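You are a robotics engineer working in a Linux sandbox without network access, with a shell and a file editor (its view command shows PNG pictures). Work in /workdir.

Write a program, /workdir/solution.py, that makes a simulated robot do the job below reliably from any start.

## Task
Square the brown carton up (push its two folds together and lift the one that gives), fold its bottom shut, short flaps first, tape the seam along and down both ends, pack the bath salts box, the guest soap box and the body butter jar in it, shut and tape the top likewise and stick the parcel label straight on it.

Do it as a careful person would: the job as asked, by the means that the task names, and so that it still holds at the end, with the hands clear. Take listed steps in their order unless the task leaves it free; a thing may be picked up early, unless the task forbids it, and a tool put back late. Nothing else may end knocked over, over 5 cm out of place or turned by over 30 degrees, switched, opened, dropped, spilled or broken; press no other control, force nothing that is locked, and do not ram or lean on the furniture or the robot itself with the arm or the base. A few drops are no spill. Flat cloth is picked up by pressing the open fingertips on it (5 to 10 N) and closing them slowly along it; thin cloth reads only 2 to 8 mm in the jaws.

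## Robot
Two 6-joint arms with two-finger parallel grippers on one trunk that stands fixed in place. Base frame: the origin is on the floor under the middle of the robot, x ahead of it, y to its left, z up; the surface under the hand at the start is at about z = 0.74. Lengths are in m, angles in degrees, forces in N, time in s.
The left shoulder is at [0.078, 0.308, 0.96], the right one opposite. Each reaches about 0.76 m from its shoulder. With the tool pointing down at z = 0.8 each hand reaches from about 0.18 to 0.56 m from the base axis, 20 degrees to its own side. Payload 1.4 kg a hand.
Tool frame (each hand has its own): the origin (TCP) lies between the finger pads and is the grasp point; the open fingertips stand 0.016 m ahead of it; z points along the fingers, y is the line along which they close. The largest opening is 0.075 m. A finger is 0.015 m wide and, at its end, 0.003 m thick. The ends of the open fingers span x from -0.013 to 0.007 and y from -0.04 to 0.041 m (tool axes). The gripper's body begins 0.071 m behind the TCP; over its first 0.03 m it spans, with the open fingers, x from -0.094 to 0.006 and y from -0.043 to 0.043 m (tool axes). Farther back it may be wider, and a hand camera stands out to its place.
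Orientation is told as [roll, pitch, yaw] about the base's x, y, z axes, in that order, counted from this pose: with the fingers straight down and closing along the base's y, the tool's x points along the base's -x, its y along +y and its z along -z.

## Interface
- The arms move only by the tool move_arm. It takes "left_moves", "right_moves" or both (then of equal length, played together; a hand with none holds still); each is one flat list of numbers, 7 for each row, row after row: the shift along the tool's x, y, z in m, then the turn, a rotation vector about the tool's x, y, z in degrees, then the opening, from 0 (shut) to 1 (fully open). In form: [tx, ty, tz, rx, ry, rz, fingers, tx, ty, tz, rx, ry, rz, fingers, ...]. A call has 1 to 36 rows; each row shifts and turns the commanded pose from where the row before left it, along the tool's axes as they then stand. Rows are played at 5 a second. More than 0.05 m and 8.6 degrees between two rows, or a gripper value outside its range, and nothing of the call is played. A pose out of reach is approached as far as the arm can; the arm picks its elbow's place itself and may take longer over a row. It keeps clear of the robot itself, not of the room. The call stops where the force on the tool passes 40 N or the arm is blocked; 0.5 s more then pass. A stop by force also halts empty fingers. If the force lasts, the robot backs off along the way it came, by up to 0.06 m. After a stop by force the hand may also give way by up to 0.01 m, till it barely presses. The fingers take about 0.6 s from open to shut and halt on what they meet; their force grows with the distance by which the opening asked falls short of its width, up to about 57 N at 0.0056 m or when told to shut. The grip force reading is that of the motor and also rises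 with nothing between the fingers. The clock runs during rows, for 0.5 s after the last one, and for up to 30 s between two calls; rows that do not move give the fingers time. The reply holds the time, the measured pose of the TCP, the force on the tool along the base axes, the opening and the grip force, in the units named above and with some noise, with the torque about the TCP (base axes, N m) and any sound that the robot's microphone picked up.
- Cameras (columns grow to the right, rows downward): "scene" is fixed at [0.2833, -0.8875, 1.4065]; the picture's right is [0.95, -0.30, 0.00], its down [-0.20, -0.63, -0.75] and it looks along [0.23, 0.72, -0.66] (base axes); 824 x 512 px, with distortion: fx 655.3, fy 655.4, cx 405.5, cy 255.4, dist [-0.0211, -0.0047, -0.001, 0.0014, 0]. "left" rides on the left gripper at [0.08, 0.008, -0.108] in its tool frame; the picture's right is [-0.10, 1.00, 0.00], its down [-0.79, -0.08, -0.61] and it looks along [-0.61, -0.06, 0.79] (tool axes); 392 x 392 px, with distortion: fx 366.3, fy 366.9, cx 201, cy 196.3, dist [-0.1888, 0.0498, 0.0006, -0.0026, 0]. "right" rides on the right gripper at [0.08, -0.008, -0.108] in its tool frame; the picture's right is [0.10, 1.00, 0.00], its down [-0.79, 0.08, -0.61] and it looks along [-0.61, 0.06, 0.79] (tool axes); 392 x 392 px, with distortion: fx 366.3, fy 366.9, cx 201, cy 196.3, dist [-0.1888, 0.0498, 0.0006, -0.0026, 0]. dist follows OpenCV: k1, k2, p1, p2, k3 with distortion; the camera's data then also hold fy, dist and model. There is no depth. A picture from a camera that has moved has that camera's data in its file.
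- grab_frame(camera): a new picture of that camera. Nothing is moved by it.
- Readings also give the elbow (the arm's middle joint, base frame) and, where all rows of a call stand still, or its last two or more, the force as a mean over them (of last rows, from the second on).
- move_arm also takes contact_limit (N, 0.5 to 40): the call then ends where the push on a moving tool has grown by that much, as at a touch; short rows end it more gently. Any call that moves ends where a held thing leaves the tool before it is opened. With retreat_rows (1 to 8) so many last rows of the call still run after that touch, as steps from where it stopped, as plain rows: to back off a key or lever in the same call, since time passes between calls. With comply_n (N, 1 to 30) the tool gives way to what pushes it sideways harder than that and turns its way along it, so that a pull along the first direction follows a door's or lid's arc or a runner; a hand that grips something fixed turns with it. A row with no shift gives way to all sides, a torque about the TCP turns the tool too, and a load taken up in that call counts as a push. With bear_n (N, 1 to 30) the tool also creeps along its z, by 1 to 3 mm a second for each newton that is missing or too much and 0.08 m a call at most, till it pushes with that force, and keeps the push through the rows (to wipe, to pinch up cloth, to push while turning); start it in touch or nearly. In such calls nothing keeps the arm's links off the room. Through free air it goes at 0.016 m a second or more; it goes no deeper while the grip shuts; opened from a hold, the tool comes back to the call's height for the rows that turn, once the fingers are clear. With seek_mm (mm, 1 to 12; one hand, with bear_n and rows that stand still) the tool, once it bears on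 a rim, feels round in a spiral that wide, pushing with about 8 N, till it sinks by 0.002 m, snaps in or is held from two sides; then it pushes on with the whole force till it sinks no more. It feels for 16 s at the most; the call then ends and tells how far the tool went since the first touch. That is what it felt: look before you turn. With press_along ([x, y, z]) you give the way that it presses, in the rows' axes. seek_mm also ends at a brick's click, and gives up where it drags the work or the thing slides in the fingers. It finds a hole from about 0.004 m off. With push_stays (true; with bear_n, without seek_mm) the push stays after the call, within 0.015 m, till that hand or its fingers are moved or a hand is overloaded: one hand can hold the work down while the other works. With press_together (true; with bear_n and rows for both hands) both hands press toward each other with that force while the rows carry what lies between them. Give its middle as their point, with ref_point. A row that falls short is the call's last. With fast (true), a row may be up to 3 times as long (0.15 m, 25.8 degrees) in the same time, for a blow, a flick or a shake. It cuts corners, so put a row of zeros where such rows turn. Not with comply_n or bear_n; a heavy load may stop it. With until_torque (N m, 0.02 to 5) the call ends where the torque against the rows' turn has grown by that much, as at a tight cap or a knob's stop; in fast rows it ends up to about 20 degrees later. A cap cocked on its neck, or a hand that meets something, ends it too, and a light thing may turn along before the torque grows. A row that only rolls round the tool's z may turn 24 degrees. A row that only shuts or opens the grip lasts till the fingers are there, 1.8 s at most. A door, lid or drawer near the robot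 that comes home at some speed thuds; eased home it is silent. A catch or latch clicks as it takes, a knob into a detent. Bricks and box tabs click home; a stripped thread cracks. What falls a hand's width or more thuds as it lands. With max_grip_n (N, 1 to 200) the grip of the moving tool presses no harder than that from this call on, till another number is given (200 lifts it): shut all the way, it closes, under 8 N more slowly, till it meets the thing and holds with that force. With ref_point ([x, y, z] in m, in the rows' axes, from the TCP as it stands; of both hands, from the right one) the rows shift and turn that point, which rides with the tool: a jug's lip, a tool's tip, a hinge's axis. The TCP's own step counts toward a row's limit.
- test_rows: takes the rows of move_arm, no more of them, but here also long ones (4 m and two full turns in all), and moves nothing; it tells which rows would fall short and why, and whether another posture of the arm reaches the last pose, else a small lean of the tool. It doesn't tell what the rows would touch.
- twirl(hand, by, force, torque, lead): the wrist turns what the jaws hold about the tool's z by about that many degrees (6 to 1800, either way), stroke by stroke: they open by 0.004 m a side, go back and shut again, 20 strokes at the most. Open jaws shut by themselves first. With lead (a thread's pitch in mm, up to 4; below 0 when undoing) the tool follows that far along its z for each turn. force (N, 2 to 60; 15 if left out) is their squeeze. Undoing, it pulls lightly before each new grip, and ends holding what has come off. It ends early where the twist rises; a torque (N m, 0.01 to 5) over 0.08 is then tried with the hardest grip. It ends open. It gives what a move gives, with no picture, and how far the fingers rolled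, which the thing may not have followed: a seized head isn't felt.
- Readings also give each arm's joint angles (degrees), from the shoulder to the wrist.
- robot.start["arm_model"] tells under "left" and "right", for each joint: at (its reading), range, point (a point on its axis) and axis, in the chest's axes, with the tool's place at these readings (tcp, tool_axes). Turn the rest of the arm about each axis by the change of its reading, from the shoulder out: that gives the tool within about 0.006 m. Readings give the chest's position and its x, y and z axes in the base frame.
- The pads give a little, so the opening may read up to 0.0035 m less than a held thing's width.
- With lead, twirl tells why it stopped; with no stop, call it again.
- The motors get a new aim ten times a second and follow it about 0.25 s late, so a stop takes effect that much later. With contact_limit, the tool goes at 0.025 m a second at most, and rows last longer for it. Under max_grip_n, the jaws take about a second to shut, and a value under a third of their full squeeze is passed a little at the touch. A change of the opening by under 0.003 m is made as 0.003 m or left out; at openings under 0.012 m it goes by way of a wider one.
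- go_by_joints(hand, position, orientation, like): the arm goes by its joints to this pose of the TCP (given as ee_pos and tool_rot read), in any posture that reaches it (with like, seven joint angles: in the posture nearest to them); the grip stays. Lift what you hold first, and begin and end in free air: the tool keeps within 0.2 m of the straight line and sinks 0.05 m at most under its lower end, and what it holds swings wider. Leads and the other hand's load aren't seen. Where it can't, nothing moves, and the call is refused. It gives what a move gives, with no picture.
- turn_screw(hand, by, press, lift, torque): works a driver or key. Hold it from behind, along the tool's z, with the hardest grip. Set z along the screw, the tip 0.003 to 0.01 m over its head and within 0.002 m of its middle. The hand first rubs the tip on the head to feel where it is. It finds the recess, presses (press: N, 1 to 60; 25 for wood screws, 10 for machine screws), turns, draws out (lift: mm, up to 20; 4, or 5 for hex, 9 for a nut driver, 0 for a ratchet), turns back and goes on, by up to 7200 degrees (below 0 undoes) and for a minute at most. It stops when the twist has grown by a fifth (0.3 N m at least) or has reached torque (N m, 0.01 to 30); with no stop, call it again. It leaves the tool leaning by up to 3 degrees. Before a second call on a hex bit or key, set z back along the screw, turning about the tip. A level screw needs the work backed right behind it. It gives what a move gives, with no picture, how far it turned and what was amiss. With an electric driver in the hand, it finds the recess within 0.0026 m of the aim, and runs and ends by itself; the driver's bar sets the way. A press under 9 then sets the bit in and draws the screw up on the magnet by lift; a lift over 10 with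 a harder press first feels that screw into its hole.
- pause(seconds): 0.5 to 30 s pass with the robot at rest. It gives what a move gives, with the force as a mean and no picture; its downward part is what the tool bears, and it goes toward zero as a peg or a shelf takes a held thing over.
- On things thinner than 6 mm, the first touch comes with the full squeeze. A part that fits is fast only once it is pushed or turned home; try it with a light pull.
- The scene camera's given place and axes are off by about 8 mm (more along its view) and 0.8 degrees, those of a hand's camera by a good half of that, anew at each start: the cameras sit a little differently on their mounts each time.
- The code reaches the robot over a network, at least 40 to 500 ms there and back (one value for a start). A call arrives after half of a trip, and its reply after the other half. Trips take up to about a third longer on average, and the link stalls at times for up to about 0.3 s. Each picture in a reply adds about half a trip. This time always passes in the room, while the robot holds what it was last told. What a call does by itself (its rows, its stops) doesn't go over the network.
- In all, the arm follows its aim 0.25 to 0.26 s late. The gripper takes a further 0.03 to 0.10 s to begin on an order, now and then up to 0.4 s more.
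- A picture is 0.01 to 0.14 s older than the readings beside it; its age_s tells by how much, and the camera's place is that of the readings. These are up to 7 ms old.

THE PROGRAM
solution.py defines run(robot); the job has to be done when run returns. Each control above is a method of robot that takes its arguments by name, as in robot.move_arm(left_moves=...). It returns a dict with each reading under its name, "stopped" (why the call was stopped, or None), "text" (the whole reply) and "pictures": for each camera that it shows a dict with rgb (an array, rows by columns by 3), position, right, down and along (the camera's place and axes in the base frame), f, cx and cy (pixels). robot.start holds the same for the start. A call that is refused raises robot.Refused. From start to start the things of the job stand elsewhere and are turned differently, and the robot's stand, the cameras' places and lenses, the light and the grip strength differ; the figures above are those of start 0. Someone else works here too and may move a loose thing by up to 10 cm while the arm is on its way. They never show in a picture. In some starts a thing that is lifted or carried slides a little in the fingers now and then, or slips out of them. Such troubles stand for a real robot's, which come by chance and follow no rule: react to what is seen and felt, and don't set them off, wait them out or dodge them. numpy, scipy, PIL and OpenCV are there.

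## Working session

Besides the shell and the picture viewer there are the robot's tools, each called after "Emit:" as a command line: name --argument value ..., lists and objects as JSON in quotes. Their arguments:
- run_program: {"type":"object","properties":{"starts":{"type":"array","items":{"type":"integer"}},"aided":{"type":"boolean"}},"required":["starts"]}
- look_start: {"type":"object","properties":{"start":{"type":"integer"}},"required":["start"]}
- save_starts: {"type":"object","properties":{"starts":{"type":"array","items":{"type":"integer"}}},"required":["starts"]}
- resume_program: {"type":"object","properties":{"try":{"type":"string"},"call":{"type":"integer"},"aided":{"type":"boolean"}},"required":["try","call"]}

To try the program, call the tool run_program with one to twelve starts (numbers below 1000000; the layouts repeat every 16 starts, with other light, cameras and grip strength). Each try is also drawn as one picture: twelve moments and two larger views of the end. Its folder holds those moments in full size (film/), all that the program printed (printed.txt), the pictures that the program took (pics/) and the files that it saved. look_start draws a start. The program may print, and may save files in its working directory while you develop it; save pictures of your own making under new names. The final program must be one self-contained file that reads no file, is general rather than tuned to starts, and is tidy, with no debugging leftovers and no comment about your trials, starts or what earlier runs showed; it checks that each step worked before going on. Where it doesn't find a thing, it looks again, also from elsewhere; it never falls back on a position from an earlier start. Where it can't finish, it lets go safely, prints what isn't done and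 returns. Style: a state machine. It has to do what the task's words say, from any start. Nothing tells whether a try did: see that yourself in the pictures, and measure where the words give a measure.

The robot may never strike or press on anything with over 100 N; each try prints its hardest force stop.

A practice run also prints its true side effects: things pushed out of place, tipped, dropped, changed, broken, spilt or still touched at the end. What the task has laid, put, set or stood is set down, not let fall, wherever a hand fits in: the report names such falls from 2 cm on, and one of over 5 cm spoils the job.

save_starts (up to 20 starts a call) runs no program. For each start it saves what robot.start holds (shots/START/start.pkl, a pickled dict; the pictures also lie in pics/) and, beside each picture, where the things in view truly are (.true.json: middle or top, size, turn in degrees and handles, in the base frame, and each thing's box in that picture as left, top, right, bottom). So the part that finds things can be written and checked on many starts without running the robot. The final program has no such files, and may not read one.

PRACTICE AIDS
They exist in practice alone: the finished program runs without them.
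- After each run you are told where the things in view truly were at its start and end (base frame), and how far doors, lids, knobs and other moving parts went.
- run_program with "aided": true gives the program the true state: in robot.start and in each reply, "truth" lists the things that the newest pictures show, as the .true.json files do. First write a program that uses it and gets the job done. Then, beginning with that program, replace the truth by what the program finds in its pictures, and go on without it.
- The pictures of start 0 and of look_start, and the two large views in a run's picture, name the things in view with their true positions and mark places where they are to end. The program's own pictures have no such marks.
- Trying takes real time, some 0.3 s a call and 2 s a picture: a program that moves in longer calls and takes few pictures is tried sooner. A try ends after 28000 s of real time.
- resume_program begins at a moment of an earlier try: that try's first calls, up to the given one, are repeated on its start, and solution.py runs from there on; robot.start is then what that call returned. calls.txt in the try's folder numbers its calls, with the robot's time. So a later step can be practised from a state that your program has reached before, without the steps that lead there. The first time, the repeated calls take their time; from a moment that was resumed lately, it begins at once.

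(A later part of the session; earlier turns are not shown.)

```bash
cd /workdir && cat p/c_motion.py p/e_things.py
```

```text
# ---------------------------------------------------------------- moving

class Trouble(Exception):
    """A step did not go as it should."""


def axes_from_reading(angles):
    return Rotation.from_euler('xyz', angles, degrees=True).as_matrix() @ DOWN


class Arm:
    def __init__(self, side, reply):
        self.side, self.name = side, 'left' if side == LEFT else 'right'
        self.load = np.zeros((0, 4))
        self.errors, self.trim = np.zeros(ARM_ERRORS), np.zeros(6)
        self.read(reply)
        self.opening = min(self.width / 0.075, 1.0)
        self.restart()

    def read(self, reply):
        self.reading = np.array(reply[self.name + '_ee_pos']), axes_from_reading(reply[self.name + '_tool_rot'])
        self.force, self.torque = (np.array(reply[self.name + key]) for key in ('_wrist_force', '_torque'))
        self.width = reply[self.name + '_gripper_width']
        self.joints = inverse(self.side, *self.reading)
        self.p, self.R = calibrated(self.side, self.joints, self.errors)

    def restart(self):
        self.command, self.trim = self.reading, np.zeros(6)
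        self.goal = (self.p, self.R, self.opening)

    def correct(self, errors):
        self.errors = errors
        self.p, self.R = calibrated(self.side, self.joints, errors)
        self.goal = (*calibrated(self.side, inverse(self.side, *self.command) - self.trim, errors), self.opening)

    def joints_for(self, p, R):
        """The joint readings at which the tool truly has this pose."""
        R = R @ rot(-0.4 * self.errors[-3:])
        joints = inverse(self.side, p - R @ (0.005 * self.errors[-6:-3]), R)
        return joints - self.errors[:-6] @ bending(self.side, joints)

    def command_for(self, p, R):
        places, axes, _ = forward(self.side, self.joints_for(p, R) + self.trim)
        return places[0], axes[0]

    def shape(self, opening=None):
        return np.vstack([hand_balls(self.opening if opening is None else opening), self.load])

    def balls(self, pose=None):
        p, R, opening = pose or (self.p, self.R, self.opening)
        return arm_balls(self.side, inverse(self.side, p, R), self.shape(opening))

    def tip(self, offset=TIP):
        return self.p + self.R @ offset

    def lacks(self, p, R, hand, boxes, other=None, gap=0.012):
        """By how much each joint and each part of the arm comes too near to its limit; 2 counts as a degree or 4 mm."""
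        joints = inverse(self.side, p, R)
        room = clearance(self.side, joints, hand, boxes, other)
        return np.concatenate([2 * np.maximum(4 - slack(joints - 2 * self.errors[:6]), 0).ravel(),
                               500 * np.maximum(gap - room, 0).ravel()])

    def can(self, p, R, opening, boxes, other=None, gap=0.01):
        """Which of many poses are in reach and clear."""
        p, R = np.broadcast_arrays(p[..., None], R)
        joints = inverse(self.side, p[..., 0].reshape(-1, 3), R.reshape(-1, 3, 3))
        fine = slack(joints - 2 * self.errors[:6]).min(1) > 4
        if fine.any():
            hand = np.vstack([hand_balls(opening, tips=False), self.load])
            fine[fine] = clearance(self.side, joints[fine], hand, boxes, other).min(1) > gap
        return fine.reshape(R.shape[:-2])

    def backed(self, *shifts, boxes=(), opening=None):
        """Poses with the fingertips shifted from their goal, the hand leaning as far as its reach needs."""
        p, R, now = self.goal
        return self.fit([p + R @ TIP + shift for shift in shifts], R, opening=now if opening is None else opening, boxes=boxes)

    def fit(self, points, wishes, offset=TIP, opening=0.0, boxes=(), weight=1.0, other=None, gap=0.012):
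        """Poses, in reach and clear, that have the hand's point `offset` at the points and are nearest to the wished axes."""
        hand, poses, turn = np.vstack([hand_balls(opening, tips=False), self.load]), [], np.zeros(3)
        for point, wish in zip(points, np.broadcast_to(wishes, (len(points), 3, 3))):
            def cost(x):
                R = wish @ rot(x)
                return np.concatenate([0.1 * x * weight, self.lacks(point - R @ offset, R, hand, boxes, other, gap)])

            turn = least_squares(cost, turn, x_scale=10, max_nfev=40, ftol=1e-3).x
            poses.append((point - wish @ rot(turn) @ offset, wish @ rot(turn), opening))
        return poses


class Hands:
    def __init__(self, robot):
        self.robot = robot
        self.left, self.right = Arm(LEFT, robot.start), Arm(RIGHT, robot.start)
        self.heard = ''

    def other(self, arm):
        return self.right if arm is self.left else self.left

    def take(self, reply):
        for arm in (self.left, self.right):
            if arm.name + '_ee_pos' in reply:
                arm.read(reply)
        self.heard += ' '.join(line for line in reply['text'].split('\n') if 'heard' in line)
        return reply

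    def wait(self, seconds):
        self.take(self.robot.pause(seconds=seconds))

    def move(self, left=None, right=None, step=0.04, turn=7.5, **options):
        """Straight lines through way points (place, axes, opening); None keeps a part, and both hands keep pace."""
        ways = {arm: way if isinstance(way, list) else [way]
                for arm, way in ((self.left, left), (self.right, right)) if way is not None}
        poses = {arm: [arm.goal] for arm in ways}
        for points in zip(*ways.values()):
            legs = []
            for arm, point in zip(ways, points):
                last = poses[arm][-1]
                p, R, opening = (old if new is None else new for old, new in zip(last, (*point, None, None)))
                legs.append((last, p - last[0], rotvec(last[1].T @ R), opening))
            count = max(1, *(math.ceil(max(norm(shift) / step, norm(spin) / turn)) for _, shift, spin, _ in legs))
            for arm, (last, shift, spin, opening) in zip(ways, legs):
                poses[arm] += [(last[0] + shift * i / count, last[1] @ rot(spin * i / count), opening)
                               for i in range(1, count + 1)]
        for first in range(1, len(poses[arm]), 30):
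            self.play({arm: poses[arm][first:first + 30] for arm in ways}, options)

    def play(self, poses, options):
        moves = {}
        for arm, rows in poses.items():
            moves[arm.name + '_moves'] = flat = []
            for p, R, opening in rows:
                (p0, R0), (p1, R1) = arm.command, arm.command_for(p, R)
                shift, spin = R0.T @ (p1 - p0), rotvec(R0.T @ R1)
                shift, spin = shift / max(1, norm(shift) / 0.0495), spin / max(1, norm(spin) / 8.5)
                flat += [float(x) for x in (*shift, *spin, opening)]
                arm.command, arm.goal, arm.opening = (p0 + R0 @ shift, R0 @ rot(spin)), (p, R, opening), opening
        reply = self.take(self.robot.move_arm(**moves, **options))
        if reply['stopped'] or 'out of reach' in reply['text']:
            for arm in poses:
                arm.restart()
            raise Trouble(reply['stopped'] or 'a pose was out of reach')

    def go(self, arm, way, **options):
        self.move(**{arm.name: way}, **options)

    def route(self, arm, pose, boxes):
        """Way points to the pose through free air."""
        p, R, opening = pose
        joints = inverse(arm.side, *arm.goal[:2])
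        knots, hit = plan_route(arm.side, joints, inverse(arm.side, p, R), arm.shape(max(opening, arm.opening)), boxes,
                                self.other(arm).balls())
        if hit > 0.008:
            raise Trouble('no clear way for the ' + arm.name + ' arm')
        places, axes, _ = forward(arm.side, np.vstack([np.linspace(a, b, 40) for a, b in zip([joints, *knots], knots)]))
        way, last = [], 0
        for i in range(1, len(places) - 1):
            if norm(places[i + 1] - places[last]) > 0.04 or (axes[i + 1] * axes[last]).sum() < 1 + 2 * cosd(7.5):
                way.append((places[i], axes[i], opening))
                last = i
        return way + [pose]

    def travel(self, arm, way, boxes):
        """Through free air to the first pose of the way, and straight on to the others."""
        arm.trim = np.zeros(6)
        self.go(arm, self.route(arm, way[0], boxes) + way[1:])

    def settle(self, *arms):
        """Make up for what the soft joints stay behind their command."""
        for arm in arms:
            arm.trim = arm.trim + np.clip(arm.joints_for(*arm.goal[:2]) - arm.joints, -4, 4)
        self.move(**{arm.name: [arm.goal] * 2 for arm in arms})


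# ---------------------------------------------------------------- what the things look like

TRAY_FLOOR, LABEL_HEIGHT = TABLE + 0.004, TABLE + 0.075
SIZES = {'salts': (0.12, 0.052, 0.038), 'soap': (0.078, 0.05, 0.03), 'jar': (0.05, 0.05, 0.04)}
LABEL = (0.114, 0.076)
LONG, SHORT, DEEP, FLAP, CARD = 0.24, 0.17, 0.101, 0.086, 0.004
FLAT_SKEW = 2.2


def chain(points):
    return list(zip(points, points[1:]))


def outline(length, width, z):
    return chain([(length * i / 2, width * j / 2, z) for i, j in ((1, 1), (-1, 1), (-1, -1), (1, -1), (1, 1))])


def circle(radius, z, count=16):
    return np.array([radius * heading(360 * i / count) + z * UP for i in range(count + 1)])


def dots(xs, ys, z):
    return np.array([(x, y, z) for x in xs for y in ys])


def printed_box(size, colour):
    length, width, height = size
    top, xs = TRAY_FLOOR + height, length * np.linspace(-0.42, 0.42, 7)
    posts = [(a, (*a[:2], TRAY_FLOOR)) for a, _ in outline(length, width, top)]
    return Shape(outline(length, 0.7 * width, top) + posts, [Box([0, 0, top - height / 2], 0, np.divide(size, 2))],
                 [('white', dots(xs, width * np.array([-0.27, 0.27]), top)),
                  (colour, dots(xs, width * np.array([-0.43, 0.43]), top))])


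def jar_shape():
    radius, top = SIZES['jar'][0] / 2, TRAY_FLOOR + SIZES['jar'][2]
    return Shape(chain(circle(radius, top)), [Box([0, 0, top - 0.02], yaw, [0.018, 0.018, 0.02]) for yaw in (0, 45)],
                 [('white', circle(0.02, top, 10)), ('pink', circle(radius, top - 0.024, 10))])


def label_shape():
    """The label on its feeder; it overhangs toward -x."""
    return Shape(outline(*LABEL, LABEL_HEIGHT), [Box([0.026, 0, TABLE + 0.036], 0, [0.059, 0.06, 0.036])],
                 [('white', dots(np.linspace(-0.05, 0.05, 6), (-0.033, 0, 0.033), LABEL_HEIGHT)),
                  ('dark', dots(np.linspace(-0.02, 0.07, 5), (-0.048, 0.048), LABEL_HEIGHT))])


def tray_shape():
    places = np.linspace(-0.09, 0.09, 7)
    return Shape(outline(0.2, 0.21, TABLE + 0.011), [Box([0, 0, TABLE], 0, [0.1, 0.105, 0.004])],
                 [('green', dots(places, places, TRAY_FLOOR))])


def fingers_shape():
    """The open fingers' outline as the hand's camera sees it, in tool axes."""
    line = FINGER + [0, 0.0375, 0]
    return Shape(chain(line) + chain(line * [1, -1, 1]))


def gun_shape():
    """The tape gun on its side, from the middle of its handle."""
    hub, roller = np.array([0.1244, 0.027, TABLE + 0.0557]), np.array([0.2303, -0.034, TABLE + 0.055])
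    edges = outline(0.129, 0.017, TABLE + 0.047) + outline(0.129, 0.017, TABLE + 0.011)
    edges += chain(hub + circle(0.0542, 0, 24)) + chain(hub + circle(0.0378, 0, 24)) + chain(roller + circle(0.0125, 0, 12))
    solids = [Box([0, 0, TABLE + 0.029], 0, [0.0645, 0.0085, 0.018]), Box(roller - 0.027 * UP, 0, [0.012, 0.012, 0.027]),
              *(Box(hub - 0.027 * UP, yaw, [0.05, 0.021, 0.027]) for yaw in (0, 45, 90, 135))]
    return Shape(edges, solids, [('blue', dots(np.linspace(-0.055, 0.055, 20), [0], TABLE + 0.047)),
                                 ('blue', hub + circle(0.028, 0, 10)), ('dark', roller + circle(0.005, 0, 4))])


def leaflet_shape(lean=27):
    """The leaflet's board, from the middle of its foot; it leans toward +x."""
    board = Shape(outline(0.297, 0.42, 0), [Box([0, 0, -0.06], 0, [0.148, 0.21, 0.06])],
                  [('paper', dots((-0.14, 0.14), np.linspace(-0.2, 0.2, 11), 0)),
                   ('paper', dots(np.linspace(-0.1, 0.1, 5), (-0.203, 0.203), 0))])
    R = rot([0, lean - 90, 0])
    return board.moved(TABLE * UP + 0.1485 * R[:, 0], R)


class Carton:
    """The carton's pose and folds. Its own axes: u along the long walls, v across them, w through the tube.

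    Walls and their upper flaps are numbered 0 (at -v), 1 (at +u), 2 (at +v) and 3 (at -u); `lower` is the angle of the
    other four flaps. A lying carton rests on wall 0 and is placed by that wall's middle.
    """

    def __init__(self, x, y, yaw, skew=90.0, flaps=(0, 0, 0, 0), lower=0, lying=False):
        self.yaw, self.skew, self.flaps, self.lower, self.lying = yaw, skew, np.array(flaps, float), lower, lying
        self.u, self.v = heading(yaw), UP if lying else heading(yaw + 90)
        self.axes = np.column_stack([self.u, self.v, cross(self.u, self.v)])
        self.place = np.array([x, y, TABLE])
        self.slant = cosd(skew) * self.u + sind(skew) * self.v
        self.middle = self.place + (CARD * UP + SHORT / 2 * self.slant if lying
                                    else (DEEP / 2 + (CARD / 2 if lower else FLAP)) * UP)
        self.rim = self.middle + DEEP / 2 * self.axes[:, 2]

    def wall(self, i):
        """A wall's middle, its axes (along, outward, through the tube), its length and its depth."""
        along, side = (self.u, self.slant, -self.u, -self.slant)[i], (-self.slant, self.u, self.slant, -self.u)[i]
        out = cross(along, self.axes[:, 2])
        return (self.middle + side * (SHORT, LONG)[i % 2] / 2 + out * CARD / 2, np.column_stack([along, out, self.axes[:, 2]]),
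                (LONG, SHORT)[i % 2], DEEP - 2 * CARD * (i % 2))

    def on_flap(self, i, angle, radius, along=0.0):
        """A point on the outer face of upper flap i, were it folded by this angle."""
        middle, axes, _, depth = self.wall(i)
        return middle + axes @ ([along, 0, depth / 2] + rot([angle, 0, 0]) @ [0, CARD / 2, radius])

    def panels(self):
        boxes = []
        for i in range(4):
            middle, axes, length, depth = self.wall(i)
            boxes.append(Box(middle, axes, [length / 2, CARD / 2, depth / 2]))
            for end, angle in ((1, self.flaps[i]), (-1, self.lower)):
                bent = axes * [1, 1, end] @ rot([angle, 0, 0])
                boxes.append(Box(middle + end * depth / 2 * axes[:, 2] + FLAP / 2 * bent[:, 2], bent,
                                 [length / 2 - 0.003, CARD / 2, FLAP / 2]))
        return boxes

    def bulk(self):
        """One box round it all."""
        corners = (self.shape().edges.reshape(-1, 3) - self.middle) @ self.axes
        low, high = corners.min(0), corners.max(0)
        return Box(self.middle + self.axes @ (low + high) / 2, self.axes, (high - low) / 2)

    def shape(self):
        boxes = self.panels()
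        return Shape(np.concatenate([box.centre + (PANEL_EDGES[:6 if i % 3 else 8] * box.half) @ box.axes.T
                                     for i, box in enumerate(boxes)]), boxes)


PANEL_EDGES = np.array([[(a[0], face, a[1]), (b[0], face, b[1])] for a, b in chain([(1, -1), (1, 1), (-1, 1), (-1, -1), (1, -1)])
                        for face in (-1, 1)])
SHAPES = {'salts': printed_box(SIZES['salts'], 'teal'), 'soap': printed_box(SIZES['soap'], 'purple'), 'jar': jar_shape(),
          'label': label_shape(), 'tray': tray_shape(), 'gun': gun_shape(), 'leaflet': leaflet_shape(),
          'flat': Carton(0, 0, 0, skew=FLAT_SKEW, lying=True).shape()}
```

```bash
cd /workdir && cat p/h_square.py p/i_flaps.py p/z_job.py p/dev.py exp/st.py mk.sh lg.sh
```

```text
# ---------------------------------------------------------------- squaring the carton and standing it up

FLAT_SIDE = np.array([0.006, 0.0, 0.016])


def pad(opening, finger):
    """The end of one finger's pad, in tool axes."""
    return np.array([0.0, finger * 0.0375 * opening, 0.016])


def square_up(bench):
    """Push the two folds together and lift the right one; then bend the tube past square, as it springs back."""
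    hands, carton, boxes = bench.hands, bench.carton, bench.boxes('carton')
    left, right, u, away = hands.left, hands.right, carton.u, -carton.axes[:, 2]
    fold = carton.place - LONG / 2 * u - 0.02 * away
    slide = 0.045 if carton.skew < 15 else 0.0

    def stop(*steps):
        return left.fit([fold + along * u + height * UP for along, height in steps],
                        aim(0.55 * u + 0.45 * away - UP, -u), boxes=boxes)

    def push(*steps):
        """Steps of the right fingertips: from the left fold, above the table, and their lean to the right."""
        return right.fit([fold + along * u + height * UP for along, height, _ in steps],
                         [aim(lean * u + 0.35 * away - UP, x=-u) for *_, lean in steps], FLAT_SIDE, boxes=boxes)

    def arc(angle, hinge, lower):
        return hinge + SHORT * cosd(angle), SHORT * sind(angle) - lower, min(angle / 200 - 0.15, 0.25)

    if slide:
        edge = LONG + SHORT
        hands.travel(left, stop((-0.014, 0.1), (-0.014, 0.025)), bench.boxes())
        hands.travel(right, push((edge + 0.018, 0.1, -0.15), (edge + 0.018, 0.025, -0.15)), bench.boxes())
        hands.settle(left, right)
        hands.move(stop((-0.012, -0.005)), push((edge + 0.016, 0.001, -0.15)), step=0.006)
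        hands.move(stop((-0.01, -0.005), (0.008, -0.005), (0, -0.002)),
                   push((edge - 0.03, 0.001, -0.15), (edge - 0.1, 0.035, -0.15), (edge - 0.06, 0.05, -0.15)), step=0.006)
    else:
        outside = arc(carton.skew, LONG + 0.03, 0.015)
        hands.travel(left, stop((-0.02, 0.1), (-0.014, 0.001)), bench.boxes())
        hands.travel(right, push(np.add(outside, (0.02, 0.06, 0)), outside), bench.boxes())
    angles = [angle for angle in (30, 45, 60, 72, 82, 94) if angle >= min(carton.skew, 94)]
    shifts = [slide * min(1, (angle - 20) / 55) for angle in angles]
    hands.move(stop(*((shift + 0.004, 0.001) for shift in shifts)),
               push(*(arc(angle, LONG + shift - 0.024, 0.005 + 0.0002 * angle) for angle, shift in zip(angles, shifts))), step=0.01)
    hands.move(left.backed(0.03 * (UP - u), 0.1 * (UP - u), 0.2 * (UP - u) - 0.05 * away, boxes=boxes))
    hinge = LONG + slide - 0.024
    hands.move(right=push(arc(110, hinge, 0.024), arc(125, hinge, 0.024), arc(132, hinge + 0.02, 0.03),
                          arc(138, hinge + 0.04, 0.035)), step=0.008)
    hands.move(right=push(*(arc(angle, hinge + 0.04, 0.024) for angle in (125, 110, 95)), arc(90, hinge + 0.06, -0.04)), step=0.015)


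def stand_up(bench):
    """Pinch the upper flap of the near end and tip the lying tube onto its far end; the flap's crease gives a little."""
    hands, right, lying = bench.hands, bench.hands.right, bench.carton
    standing = Carton(*bench.work_place(0.155), -90, lying.skew, lower=lying.lower)
    boxes, tilts, leans = bench.boxes('carton'), np.arange(0, 91, 7.5), np.arange(0, 101, 2.5)
    shares = np.minimum(1, tilts / 60)
    middles = lying.middle + shares[:, None] * (standing.middle - lying.middle)
    middles[:, 2] = [TABLE + (lying.middle[2] - TABLE) * cosd(a) + (standing.middle[2] - TABLE) * sind(a) for a in tilts]
    turns = np.array([[rot(share * wrap(-90 - lying.yaw) * UP) @ lying.axes @ rot([-a, 0, 0]) for a in leans] for share in shares])
    pinch = (lying.on_flap(2, 0, 0.064) - CARD / 2 * UP - lying.middle) @ lying.axes
    before = 0.045 * lying.axes[:, 2]

    def plan(along, slant, side):
        """The hand's poses at each tilt of the tube, and how much the crease has to give for them."""
        places = middles + turns[np.arange(len(tilts)), np.searchsorted(leans, tilts)] @ (pinch + [along, 0, 0])
        axes = turns @ aim([-sind(slant), 0, -cosd(slant)], x=[side, 0, 0])
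        fine = right.can(places[:, None], axes, 0.5, boxes)
        fine[0] &= right.can(places[0] + before, axes[0], 0.7, boxes + lying.panels()[:7] + lying.panels()[8:])
        gives = np.abs(leans - tilts[:, None]) + 1000 * ~fine
        poses = [(p, R[best], 0.0) for p, R, best in zip(places, axes, gives.argmin(1))]
        jump = np.abs(np.diff([inverse(RIGHT, p, R) for p, R, _ in poses], axis=0)).max()
        return gives.min(1).max() + gives.min(1).mean() + 100 * abs(along) + 0.1 * abs(slant) + max(jump - 25, 0), gives.min(1), poses, (along, slant, side)

    cost, gives, poses, g = min((plan(along, slant, side) for along in np.arange(-0.075, 0.08, 0.025) for slant in range(-45, 46, 15)
                              for side in (1, -1)), key=lambda entry: entry[0])
    log('grasp', np.round(g, 3), I(gives), round(cost))
    if cost > 1000:
        raise Trouble('the lying carton is out of reach')
    p, R, _ = poses[0]
    hands.travel(right, [(p + before, R, 0.7)], boxes + lying.panels())
    hands.settle(right)
    hands.move(right=(p, R, 0.7), step=0.015)
    held = max(round((gives[0] - 8) / 7.5), 0)
    hands.move(right=[(*pose[:2], 0.45 * (1 - i / held)) for i, pose in enumerate(poses[:held])] + [poses[held]] * 3)
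    if right.width > 0.012:
        raise Trouble('the flap is not between the fingers')
    hands.move(right=poses[held + 1:], step=0.02)
    hands.settle(right)
    hands.move(right=[(None, None, 0.5)] * 2)
    hands.move(right=right.backed(0.065 * UP))
    bench.carton = standing


# ---------------------------------------------------------------- folding the four flaps

def long_flaps(carton):
    """Room that the hands leave to the long flaps while these stand."""
    return [Box(carton.rim + side * 0.1 * carton.slant, carton.axes, [0.12, 0.017, 0.088]) for side in (-1, 1)]


def crease_short_flaps(bench):
    """Both hands push the short flaps in past level, which also squares the tube; they stay partly folded."""
    hands, carton = bench.hands, bench.carton
    u, v, boxes, opening = carton.u, carton.v, bench.boxes('carton') + long_flaps(carton), 0.6

    def path(arm, angles, lift=0.0):
        s = -arm.side
        return arm.fit([carton.rim + s * (0.122 - 0.062 * sind(a)) * u - 0.003 * v + (0.062 * cosd(a) + lift) * UP for a in angles],
                       aim(0.35 * v - 0.45 * s * u - UP, -u), pad(opening, -s), opening, boxes, gap=0.008)

    for arm, flap in ((hands.left, 3), (hands.right, 1)):
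        start = [carton.flaps[flap] - 20]
        hands.travel(arm, path(arm, start, 0.05) + path(arm, start), bench.boxes())
    hands.settle(hands.left, hands.right)
    angles = [angle for angle in (0, 15, 30, 45, 60, 75, 90, 100, 110) if angle > min(carton.flaps[[1, 3]]) - 20]
    hands.move(path(hands.left, angles), path(hands.right, angles), step=0.01)
    hands.wait(2)
    hands.move(*(path(arm, (90, 70, 50)) + path(arm, [30], 0.04) for arm in (hands.left, hands.right)))


def trap_short_flaps(bench):
    """With both short flaps held down, the right hand pinches the far flap and bends it over them."""
    hands, carton = bench.hands, bench.carton
    left, right, u, v = hands.left, hands.right, carton.u, carton.v
    hinge, boxes = carton.rim + SHORT / 2 * carton.slant + 0.068 * u, bench.boxes('carton')

    def straddle(lean, before, back=0.0):
        R = aim(sind(lean) * v - cosd(lean) * UP, x=u)
        return hinge - before * v - 0.004 * UP - R @ (pad(1, 1) + [0, 0, back]), R, 1.0

    def pinch(lean, opening, back=0.008):
        R = aim(sind(lean) * v - cosd(lean) * UP, x=u)
        return hinge + 0.002 * (UP + v) - back * R[:, 2], R, opening

    lean = next((lean for lean in range(20, 40) if right.can(*straddle(lean, 0.01, 0.1), boxes)), 40)
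    log('lean', lean)
    press = left.fit([carton.rim - along * u - 0.015 * v + height * UP for along, height in ((0.1, 0.1), (0.075, 0.05), (0.065, -0.004))],
                     aim(u + 0.2 * v - UP, v), boxes=boxes + long_flaps(carton), other=right.balls(straddle(lean, 0.02)))
    hands.travel(left, press[:1], bench.boxes())
    hands.move(press[1:], step=0.02)
    hands.settle(left)
    hands.travel(right, [straddle(lean, 0, 0.1)], boxes + carton.panels())
    hands.settle(right)
    hands.move(right=[straddle(lean, 0.01, 0.05), straddle(lean, 0.02)], step=0.015)
    hands.move(right=[straddle(lean + 3, 0.02), pinch(lean, 0.7, 0.004), pinch(lean, 0.4, 0.006), pinch(lean, 0), pinch(lean, 0)])
    hands.move(right=[pinch(35, 0), pinch(50, 0)], turn=4)
    hands.move(left.backed(0.05 * UP - 0.02 * u, 0.12 * UP - 0.08 * u))
    hands.wait(3)
    hands.move(right=[pinch(50, 0.6)] * 2 + [pinch(48, 0.6, 0.06), pinch(42, 0.6, 0.12)])


def close_long_flaps(bench):
    """Each hand folds one long flap and braces the carton for the other; the left one stays on both flaps."""
    hands, carton, opening = bench.hands, bench.carton, 0.65
    left, right, u, v = hands.left, hands.right, carton.u, carton.v
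    hinge, boxes = carton.rim + 0.003 * UP - 0.087 * v - 0.035 * u, bench.boxes('carton')

    def near(*steps):
        return left.fit([hinge + inward * v + height * UP for inward, height in steps], aim(1.4 * u + 0.25 * v - UP, v),
                        pad(opening, -1), opening, boxes, weight=np.array([1, 1, 2]))

    def far(*steps, lift=0.0):
        return right.fit([carton.on_flap(2, angle, radius, -0.04) + (0.003 + lift) * UP - lead * v for angle, radius, lead in steps],
                         aim(-0.5 * u - 0.3 * v - UP, x=0.2 * u - v), np.array([0.004, 0, 0.016]), boxes=boxes)

    behind = (carton.flaps[2] - 16, 0.068, 0)
    hands.travel(right, far(behind, lift=0.045) + far(behind), boxes + carton.panels())
    hands.travel(left, near((-0.025, 0.115), (-0.02, 0.07)), boxes + carton.panels())
    hands.settle(left, right)
    hands.move(near((0, 0.071), (0.016, 0.071), (0.02, 0.071)), far((23, 0.068, 0), (35, 0.07, 0.012), (48, 0.068, 0.02)), step=0.01)
    hands.move(near((0.014, 0.071), (0.006, 0.071)), far((62, 0.066, 0.018), (78, 0.064, 0.01)), step=0.01)
    hands.move(right=far((102, 0.06, 0.002)), step=0.01)
    for inward, height, back in ((0.035, 0.073, 0.022), (0.053, 0.07, 0.036), (0.064, 0.062, 0.04), (0.072, 0.048, 0.028),
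                                 (0.076, 0.028, 0.012), (0.072, 0.01, 0.004), (0.066, -0.008, 0)):
        hands.move(near((inward, height)), far((102, 0.06, 0.002 + back)), step=0.008)
    hands.move(right=right.backed(0.04 * UP + 0.02 * u, 0.1 * (UP + u)))


# ---------------------------------------------------------------- the job

class Job:
    def __init__(self, robot):
        self.hands = Hands(robot)
        self.eyes = Eyes(self.hands)
        self.bench = Bench(self.hands, self.eyes)


import pickle, builtins, time
np.set_printoptions(precision=4, suppress=True, linewidth=200)
def I(a): return '('+','.join(str(int(round(x))) for x in a)+')'
def log(*a):
    with open('log.txt','a') as f: builtins.print(*a,file=f)
class Spy:
    """dev wrapper: counts and records the calls"""
    def __init__(s,robot):
        s.robot=robot; s.Refused=robot.Refused; s.start=robot.start; s.n=0; s.truth={}; s.hands=None; s.drift=None; s.state=None; s.t=0; s.note(s.start,'start',{})
    def note(s,r,name,kw):
        for t in r.get('truth') or []: s.truth[t['name']]=dict(t,n=s.n)
        s.t=r.get('time',s.t)
        d={k:v for k,v in r.items() if k not in('pictures','arm_model')}
        d['pictures']={c:{k:v for k,v in p.items() if k!='rgb'} for c,p in (r.get('pictures') or {}).items()}
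        if s.hands: d['cmd']={a.name:(a.command,a.goal) for a in (s.hands.left,s.hands.right)}
        pickle.dump(dict(d,n=s.n,call=name,kw=kw),open('obs.pkl','ab'))
        return r
    def __getattr__(s,name):
        def call(**kw):
            s.n+=1; r=s.note(getattr(s.robot,name)(**kw),name,kw)
            if name=='move_arm' and s.hands:
                extra=[l for l in r['text'].split('\n') if not l.startswith(('time','left_','right_','chest','left joints','right joints','stops so far'))]
                out=[]
                for a in (s.hands.left,s.hands.right):
                    if a.name+'_moves' in kw:
                        p=np.array(r[a.name+'_ee_pos']); a.read(r); out.append(f"{a.name[0].upper()}{I(a.tip()*1000)}e{I((a.p-a.goal[0])*1000)}f{I(a.force)}w{a.width*1000:.0f}")
                log(f'#{s.n}',*out,cstr(true_carton(s)) if s.drift is not None and 'brown carton back wall' in s.truth else '',' | '.join(extra)[:260])
            return r
        return call
    def mark(s,name,state):
        pickle.dump(dict(n=s.n,t=s.t,name=name,truth=s.truth,state=state),open(f'mark_{name}.pkl','wb')); log('MARK',name,s.n)
    def carton(s):
        T=s.truth; c=T.get('brown carton')
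        if not c: return
        out=[f"{''.join(w[0] for w in n.split()[2:])}={t['now']:.0f}" for n,t in T.items() if n.startswith('brown carton ') and 'now' in t and abs(t['now'])>2.5]
        k=T.get('brown carton back wall',c)
        log('   carton',I((np.array(c['centre'])+k['centre'])*500),c.get('yaw'),c.get('tilt'),' '.join(sorted(out)))
TN={'salts':'bath salts box','soap':'guest soap box','jar':'body butter jar','label':'parcel label','tray':'toiletries tray','flat':'brown carton','gun':'blue tape gun','leaflet':'carton leaflet'}
def true_place(n,T):
    t=T[TN[n]]; return np.array([*(t['handles'][0]+.0055*heading(t['yaw']) if n=='gun' else t['centre'])[:2],t['yaw']+90*(n in('label','leaflet'))])
def errs(places,T): return ' '.join(f"{n}{I([*(1000*(p-true_place(n,T))[:2]),0 if n=='jar' else wrap(p[2]-true_place(n,T)[2],180)])}" if TN[n] in T and n!='leaflet' else f'{n}@{I(p*[1000,1000,1])}' for n,p in places.items())
def freeze(job):
    h,e,b=job.hands,job.eyes,job.bench; keep=lambda o:{k:v for k,v in vars(o).items() if isinstance(v,(int,float,str,bool,dict,list,tuple,set,np.ndarray,type(None)))}
    return dict(arms={a.name:vars(a) for a in (h.left,h.right)},mounts={a.name:m for a,m in e.mounts.items()},scene=e.scene,errors=e.errors,given=e.given,
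                bench=keep(b),carton=b.carton and vars(b.carton),job=keep(job),drift=getattr(h.robot,'drift',None) if isinstance(getattr(h.robot,'drift',None),np.ndarray) else None)
def thaw(job,s):
    h,e,b=job.hands,job.eyes,job.bench
    for a in (h.left,h.right): vars(a).update(s['arms'][a.name]); e.mounts[a]=s['mounts'][a.name]
    e.scene,e.errors,e.given=s['scene'],s['errors'],s['given']; vars(b).update(s['bench']); vars(job).update(s['job']); h.robot.drift=s['drift']
    b.carton=Carton(0,0,0); vars(b.carton).update(s['carton'])
def frame_drift(job):
    b,T=job.bench,job.hands.robot.truth; c=b.carton; P=dict(b.places,flat=np.array([*c.place[:2],c.yaw])); N=[n for n in P if n not in('leaflet','tray','gun') and TN[n] in T]+['flat']*2
    A=np.array([complex(*true_place(n,T)[:2]) for n in N]); B=np.array([complex(*P[n][:2]) for n in N]); r=((B-B.mean())*np.conj(A-A.mean())).sum(); r/=abs(r)
    t=B.mean()-r*A.mean(); return np.array([t.real,t.imag,np.degrees(np.angle(r))])
def ours(spy,p): return rot(spy.drift[2]*UP)@np.array(p,float)+[*spy.drift[:2],0]
def true_carton(spy):
    T=spy.truth; c=T['brown carton']; f=ours(spy,c['centre']); yaw=wrap(c['yaw']+spy.drift[2]+90,180)-90; u=heading(yaw); v=heading(yaw+90)
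    W={n:t for n,t in T.items() if n.startswith('brown carton ') and 'now' in t}; walls=[t for n,t in W.items() if n.endswith('wall')]; w=max(walls,key=lambda t:t['n'])
    skew=180-w['now'] if 'back' in w['name'] else w['now']; k=ours(spy,T['brown carton back wall']['centre']); d=k-f
    flaps=[t for n,t in W.items() if n.endswith('flap')]
    if abs(d[2])>.7*norm(d-u*(d@u)) and f[2]<.76 or f[2]>.89:
        low=f if f[2]<k[2] else k; C=Carton(*low[:2],yaw,skew,lying=True)
    else:
        d=d*np.sign(d@v); m=(f+k)/2; C=Carton(*m[:2],yaw,math.degrees(math.atan2((d@v)*.17/.174,d@u)),lower=90*(f[2]<.83))
    lower=[]
    for t in flaps:
        p=ours(spy,t['pivot'])
        if (p-C.middle)@C.axes[:,2]>0: C.flaps[np.argmin([norm(p-C.wall(i)[0]) for i in range(4)])]=t['now']
        else: lower.append(t['now'])
    if C.lying and lower and np.mean(lower)>45: C.lower=90
    return C
def cstr(C): return f"{'lie' if C.lying else 'up' if C.lower else 'legs'}{I([*C.place[:2]*1000,C.yaw,C.skew])}{I(C.flaps)}"
def dev_look(bench,tag):
    spy=bench.hands.robot; h=bench.hands; h.wait(0.5); bench.carton=true_carton(spy); n0=spy.n
    bench.eyes.look(bench.carton.rim if not bench.carton.lying else bench.carton.middle,bench.boxes(),(h.right,h.left))
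    bench.carton=true_carton(spy); log('LOOK',tag,cstr(bench.carton)); pickle.dump(dict(tag=tag,n=spy.n,carton=vars(bench.carton),places=bench.places),open('looks.pkl','ab'))
def start_job(robot):
    spy=Spy(robot); job=Job(spy); spy.hands=job.hands; spy.drift=None
    if MARK:
        M=min(pickle.loads(bytes.fromhex(MARK)),key=lambda m:abs(m['t']-robot.start['time'])+100*norm(m['state']['arms']['right']['reading'][0]-robot.start['right_ee_pos']))
        spy.truth.update({n:t for n,t in M['truth'].items() if n not in spy.truth}); thaw(job,M['state']); spy.n=M['n']; return spy,job,M['name']
    job.bench.survey(); spy.drift=frame_drift(job); log('RES',errs(job.bench.places,spy.truth),spy.drift); spy.mark('survey',freeze(job)); return spy,job,'survey'
def run_steps(robot,steps,last=None):
    spy,job,name=start_job(robot); names=[n for n,_ in steps]
    for n,step in steps[names.index(name)+1 if name in names else 0:]:
        log('==',n)
        try: step(job.bench)
        except (Trouble,robot.Refused) as e: log('TROUBLE',n,e); spy.mark('trouble',freeze(job)); job.eyes.view(); return
        spy.mark(n,freeze(job))
        if n==last: break
def L(f,tag):
    def step(b): f(b); dev_look(b,tag)
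    return step
STEPS=[('square',L(square_up,'lying')),('stand',L(stand_up,'stood')),('short',L(crease_short_flaps,'short')),('trap',L(trap_short_flaps,'trap')),('long',close_long_flaps)]
def run(robot): run_steps(robot,STEPS)
#!/bin/bash
# mk.sh [-m "mark1.pkl mark2.pkl"] extra files : dev build of solution.py from p/[a-z]_*.py
cd /workdir; H="MARK=None"
if [ "$1" = -m ]; then H="MARK='$(python3 -c "
import pickle,sys
M=[pickle.load(open(f,'rb')) for f in sys.argv[1:]]; print(*[(f.split('/')[-2],m['n']) for f,m in zip(sys.argv[1:],M)],file=sys.stderr); print(pickle.dumps(M).hex())" $2)'"; shift; shift; fi
cat p/[a-z]_*.py p/dev.py > lib1.py
(cat lib1.py; echo "$H"; cat "$@") > solution.py; python3 -m py_compile solution.py
#!/bin/bash
# lg.sh RUNGLOB [from-pattern] : logs after the pattern, without pure travel lines
for d in runs/$1; do echo "--- $d"; awk -v p="${2:-^==}" '$0~p{f=1} f' $d/log.txt | sed 's/ *$//' | cut -c1-${W:-190}; done
```

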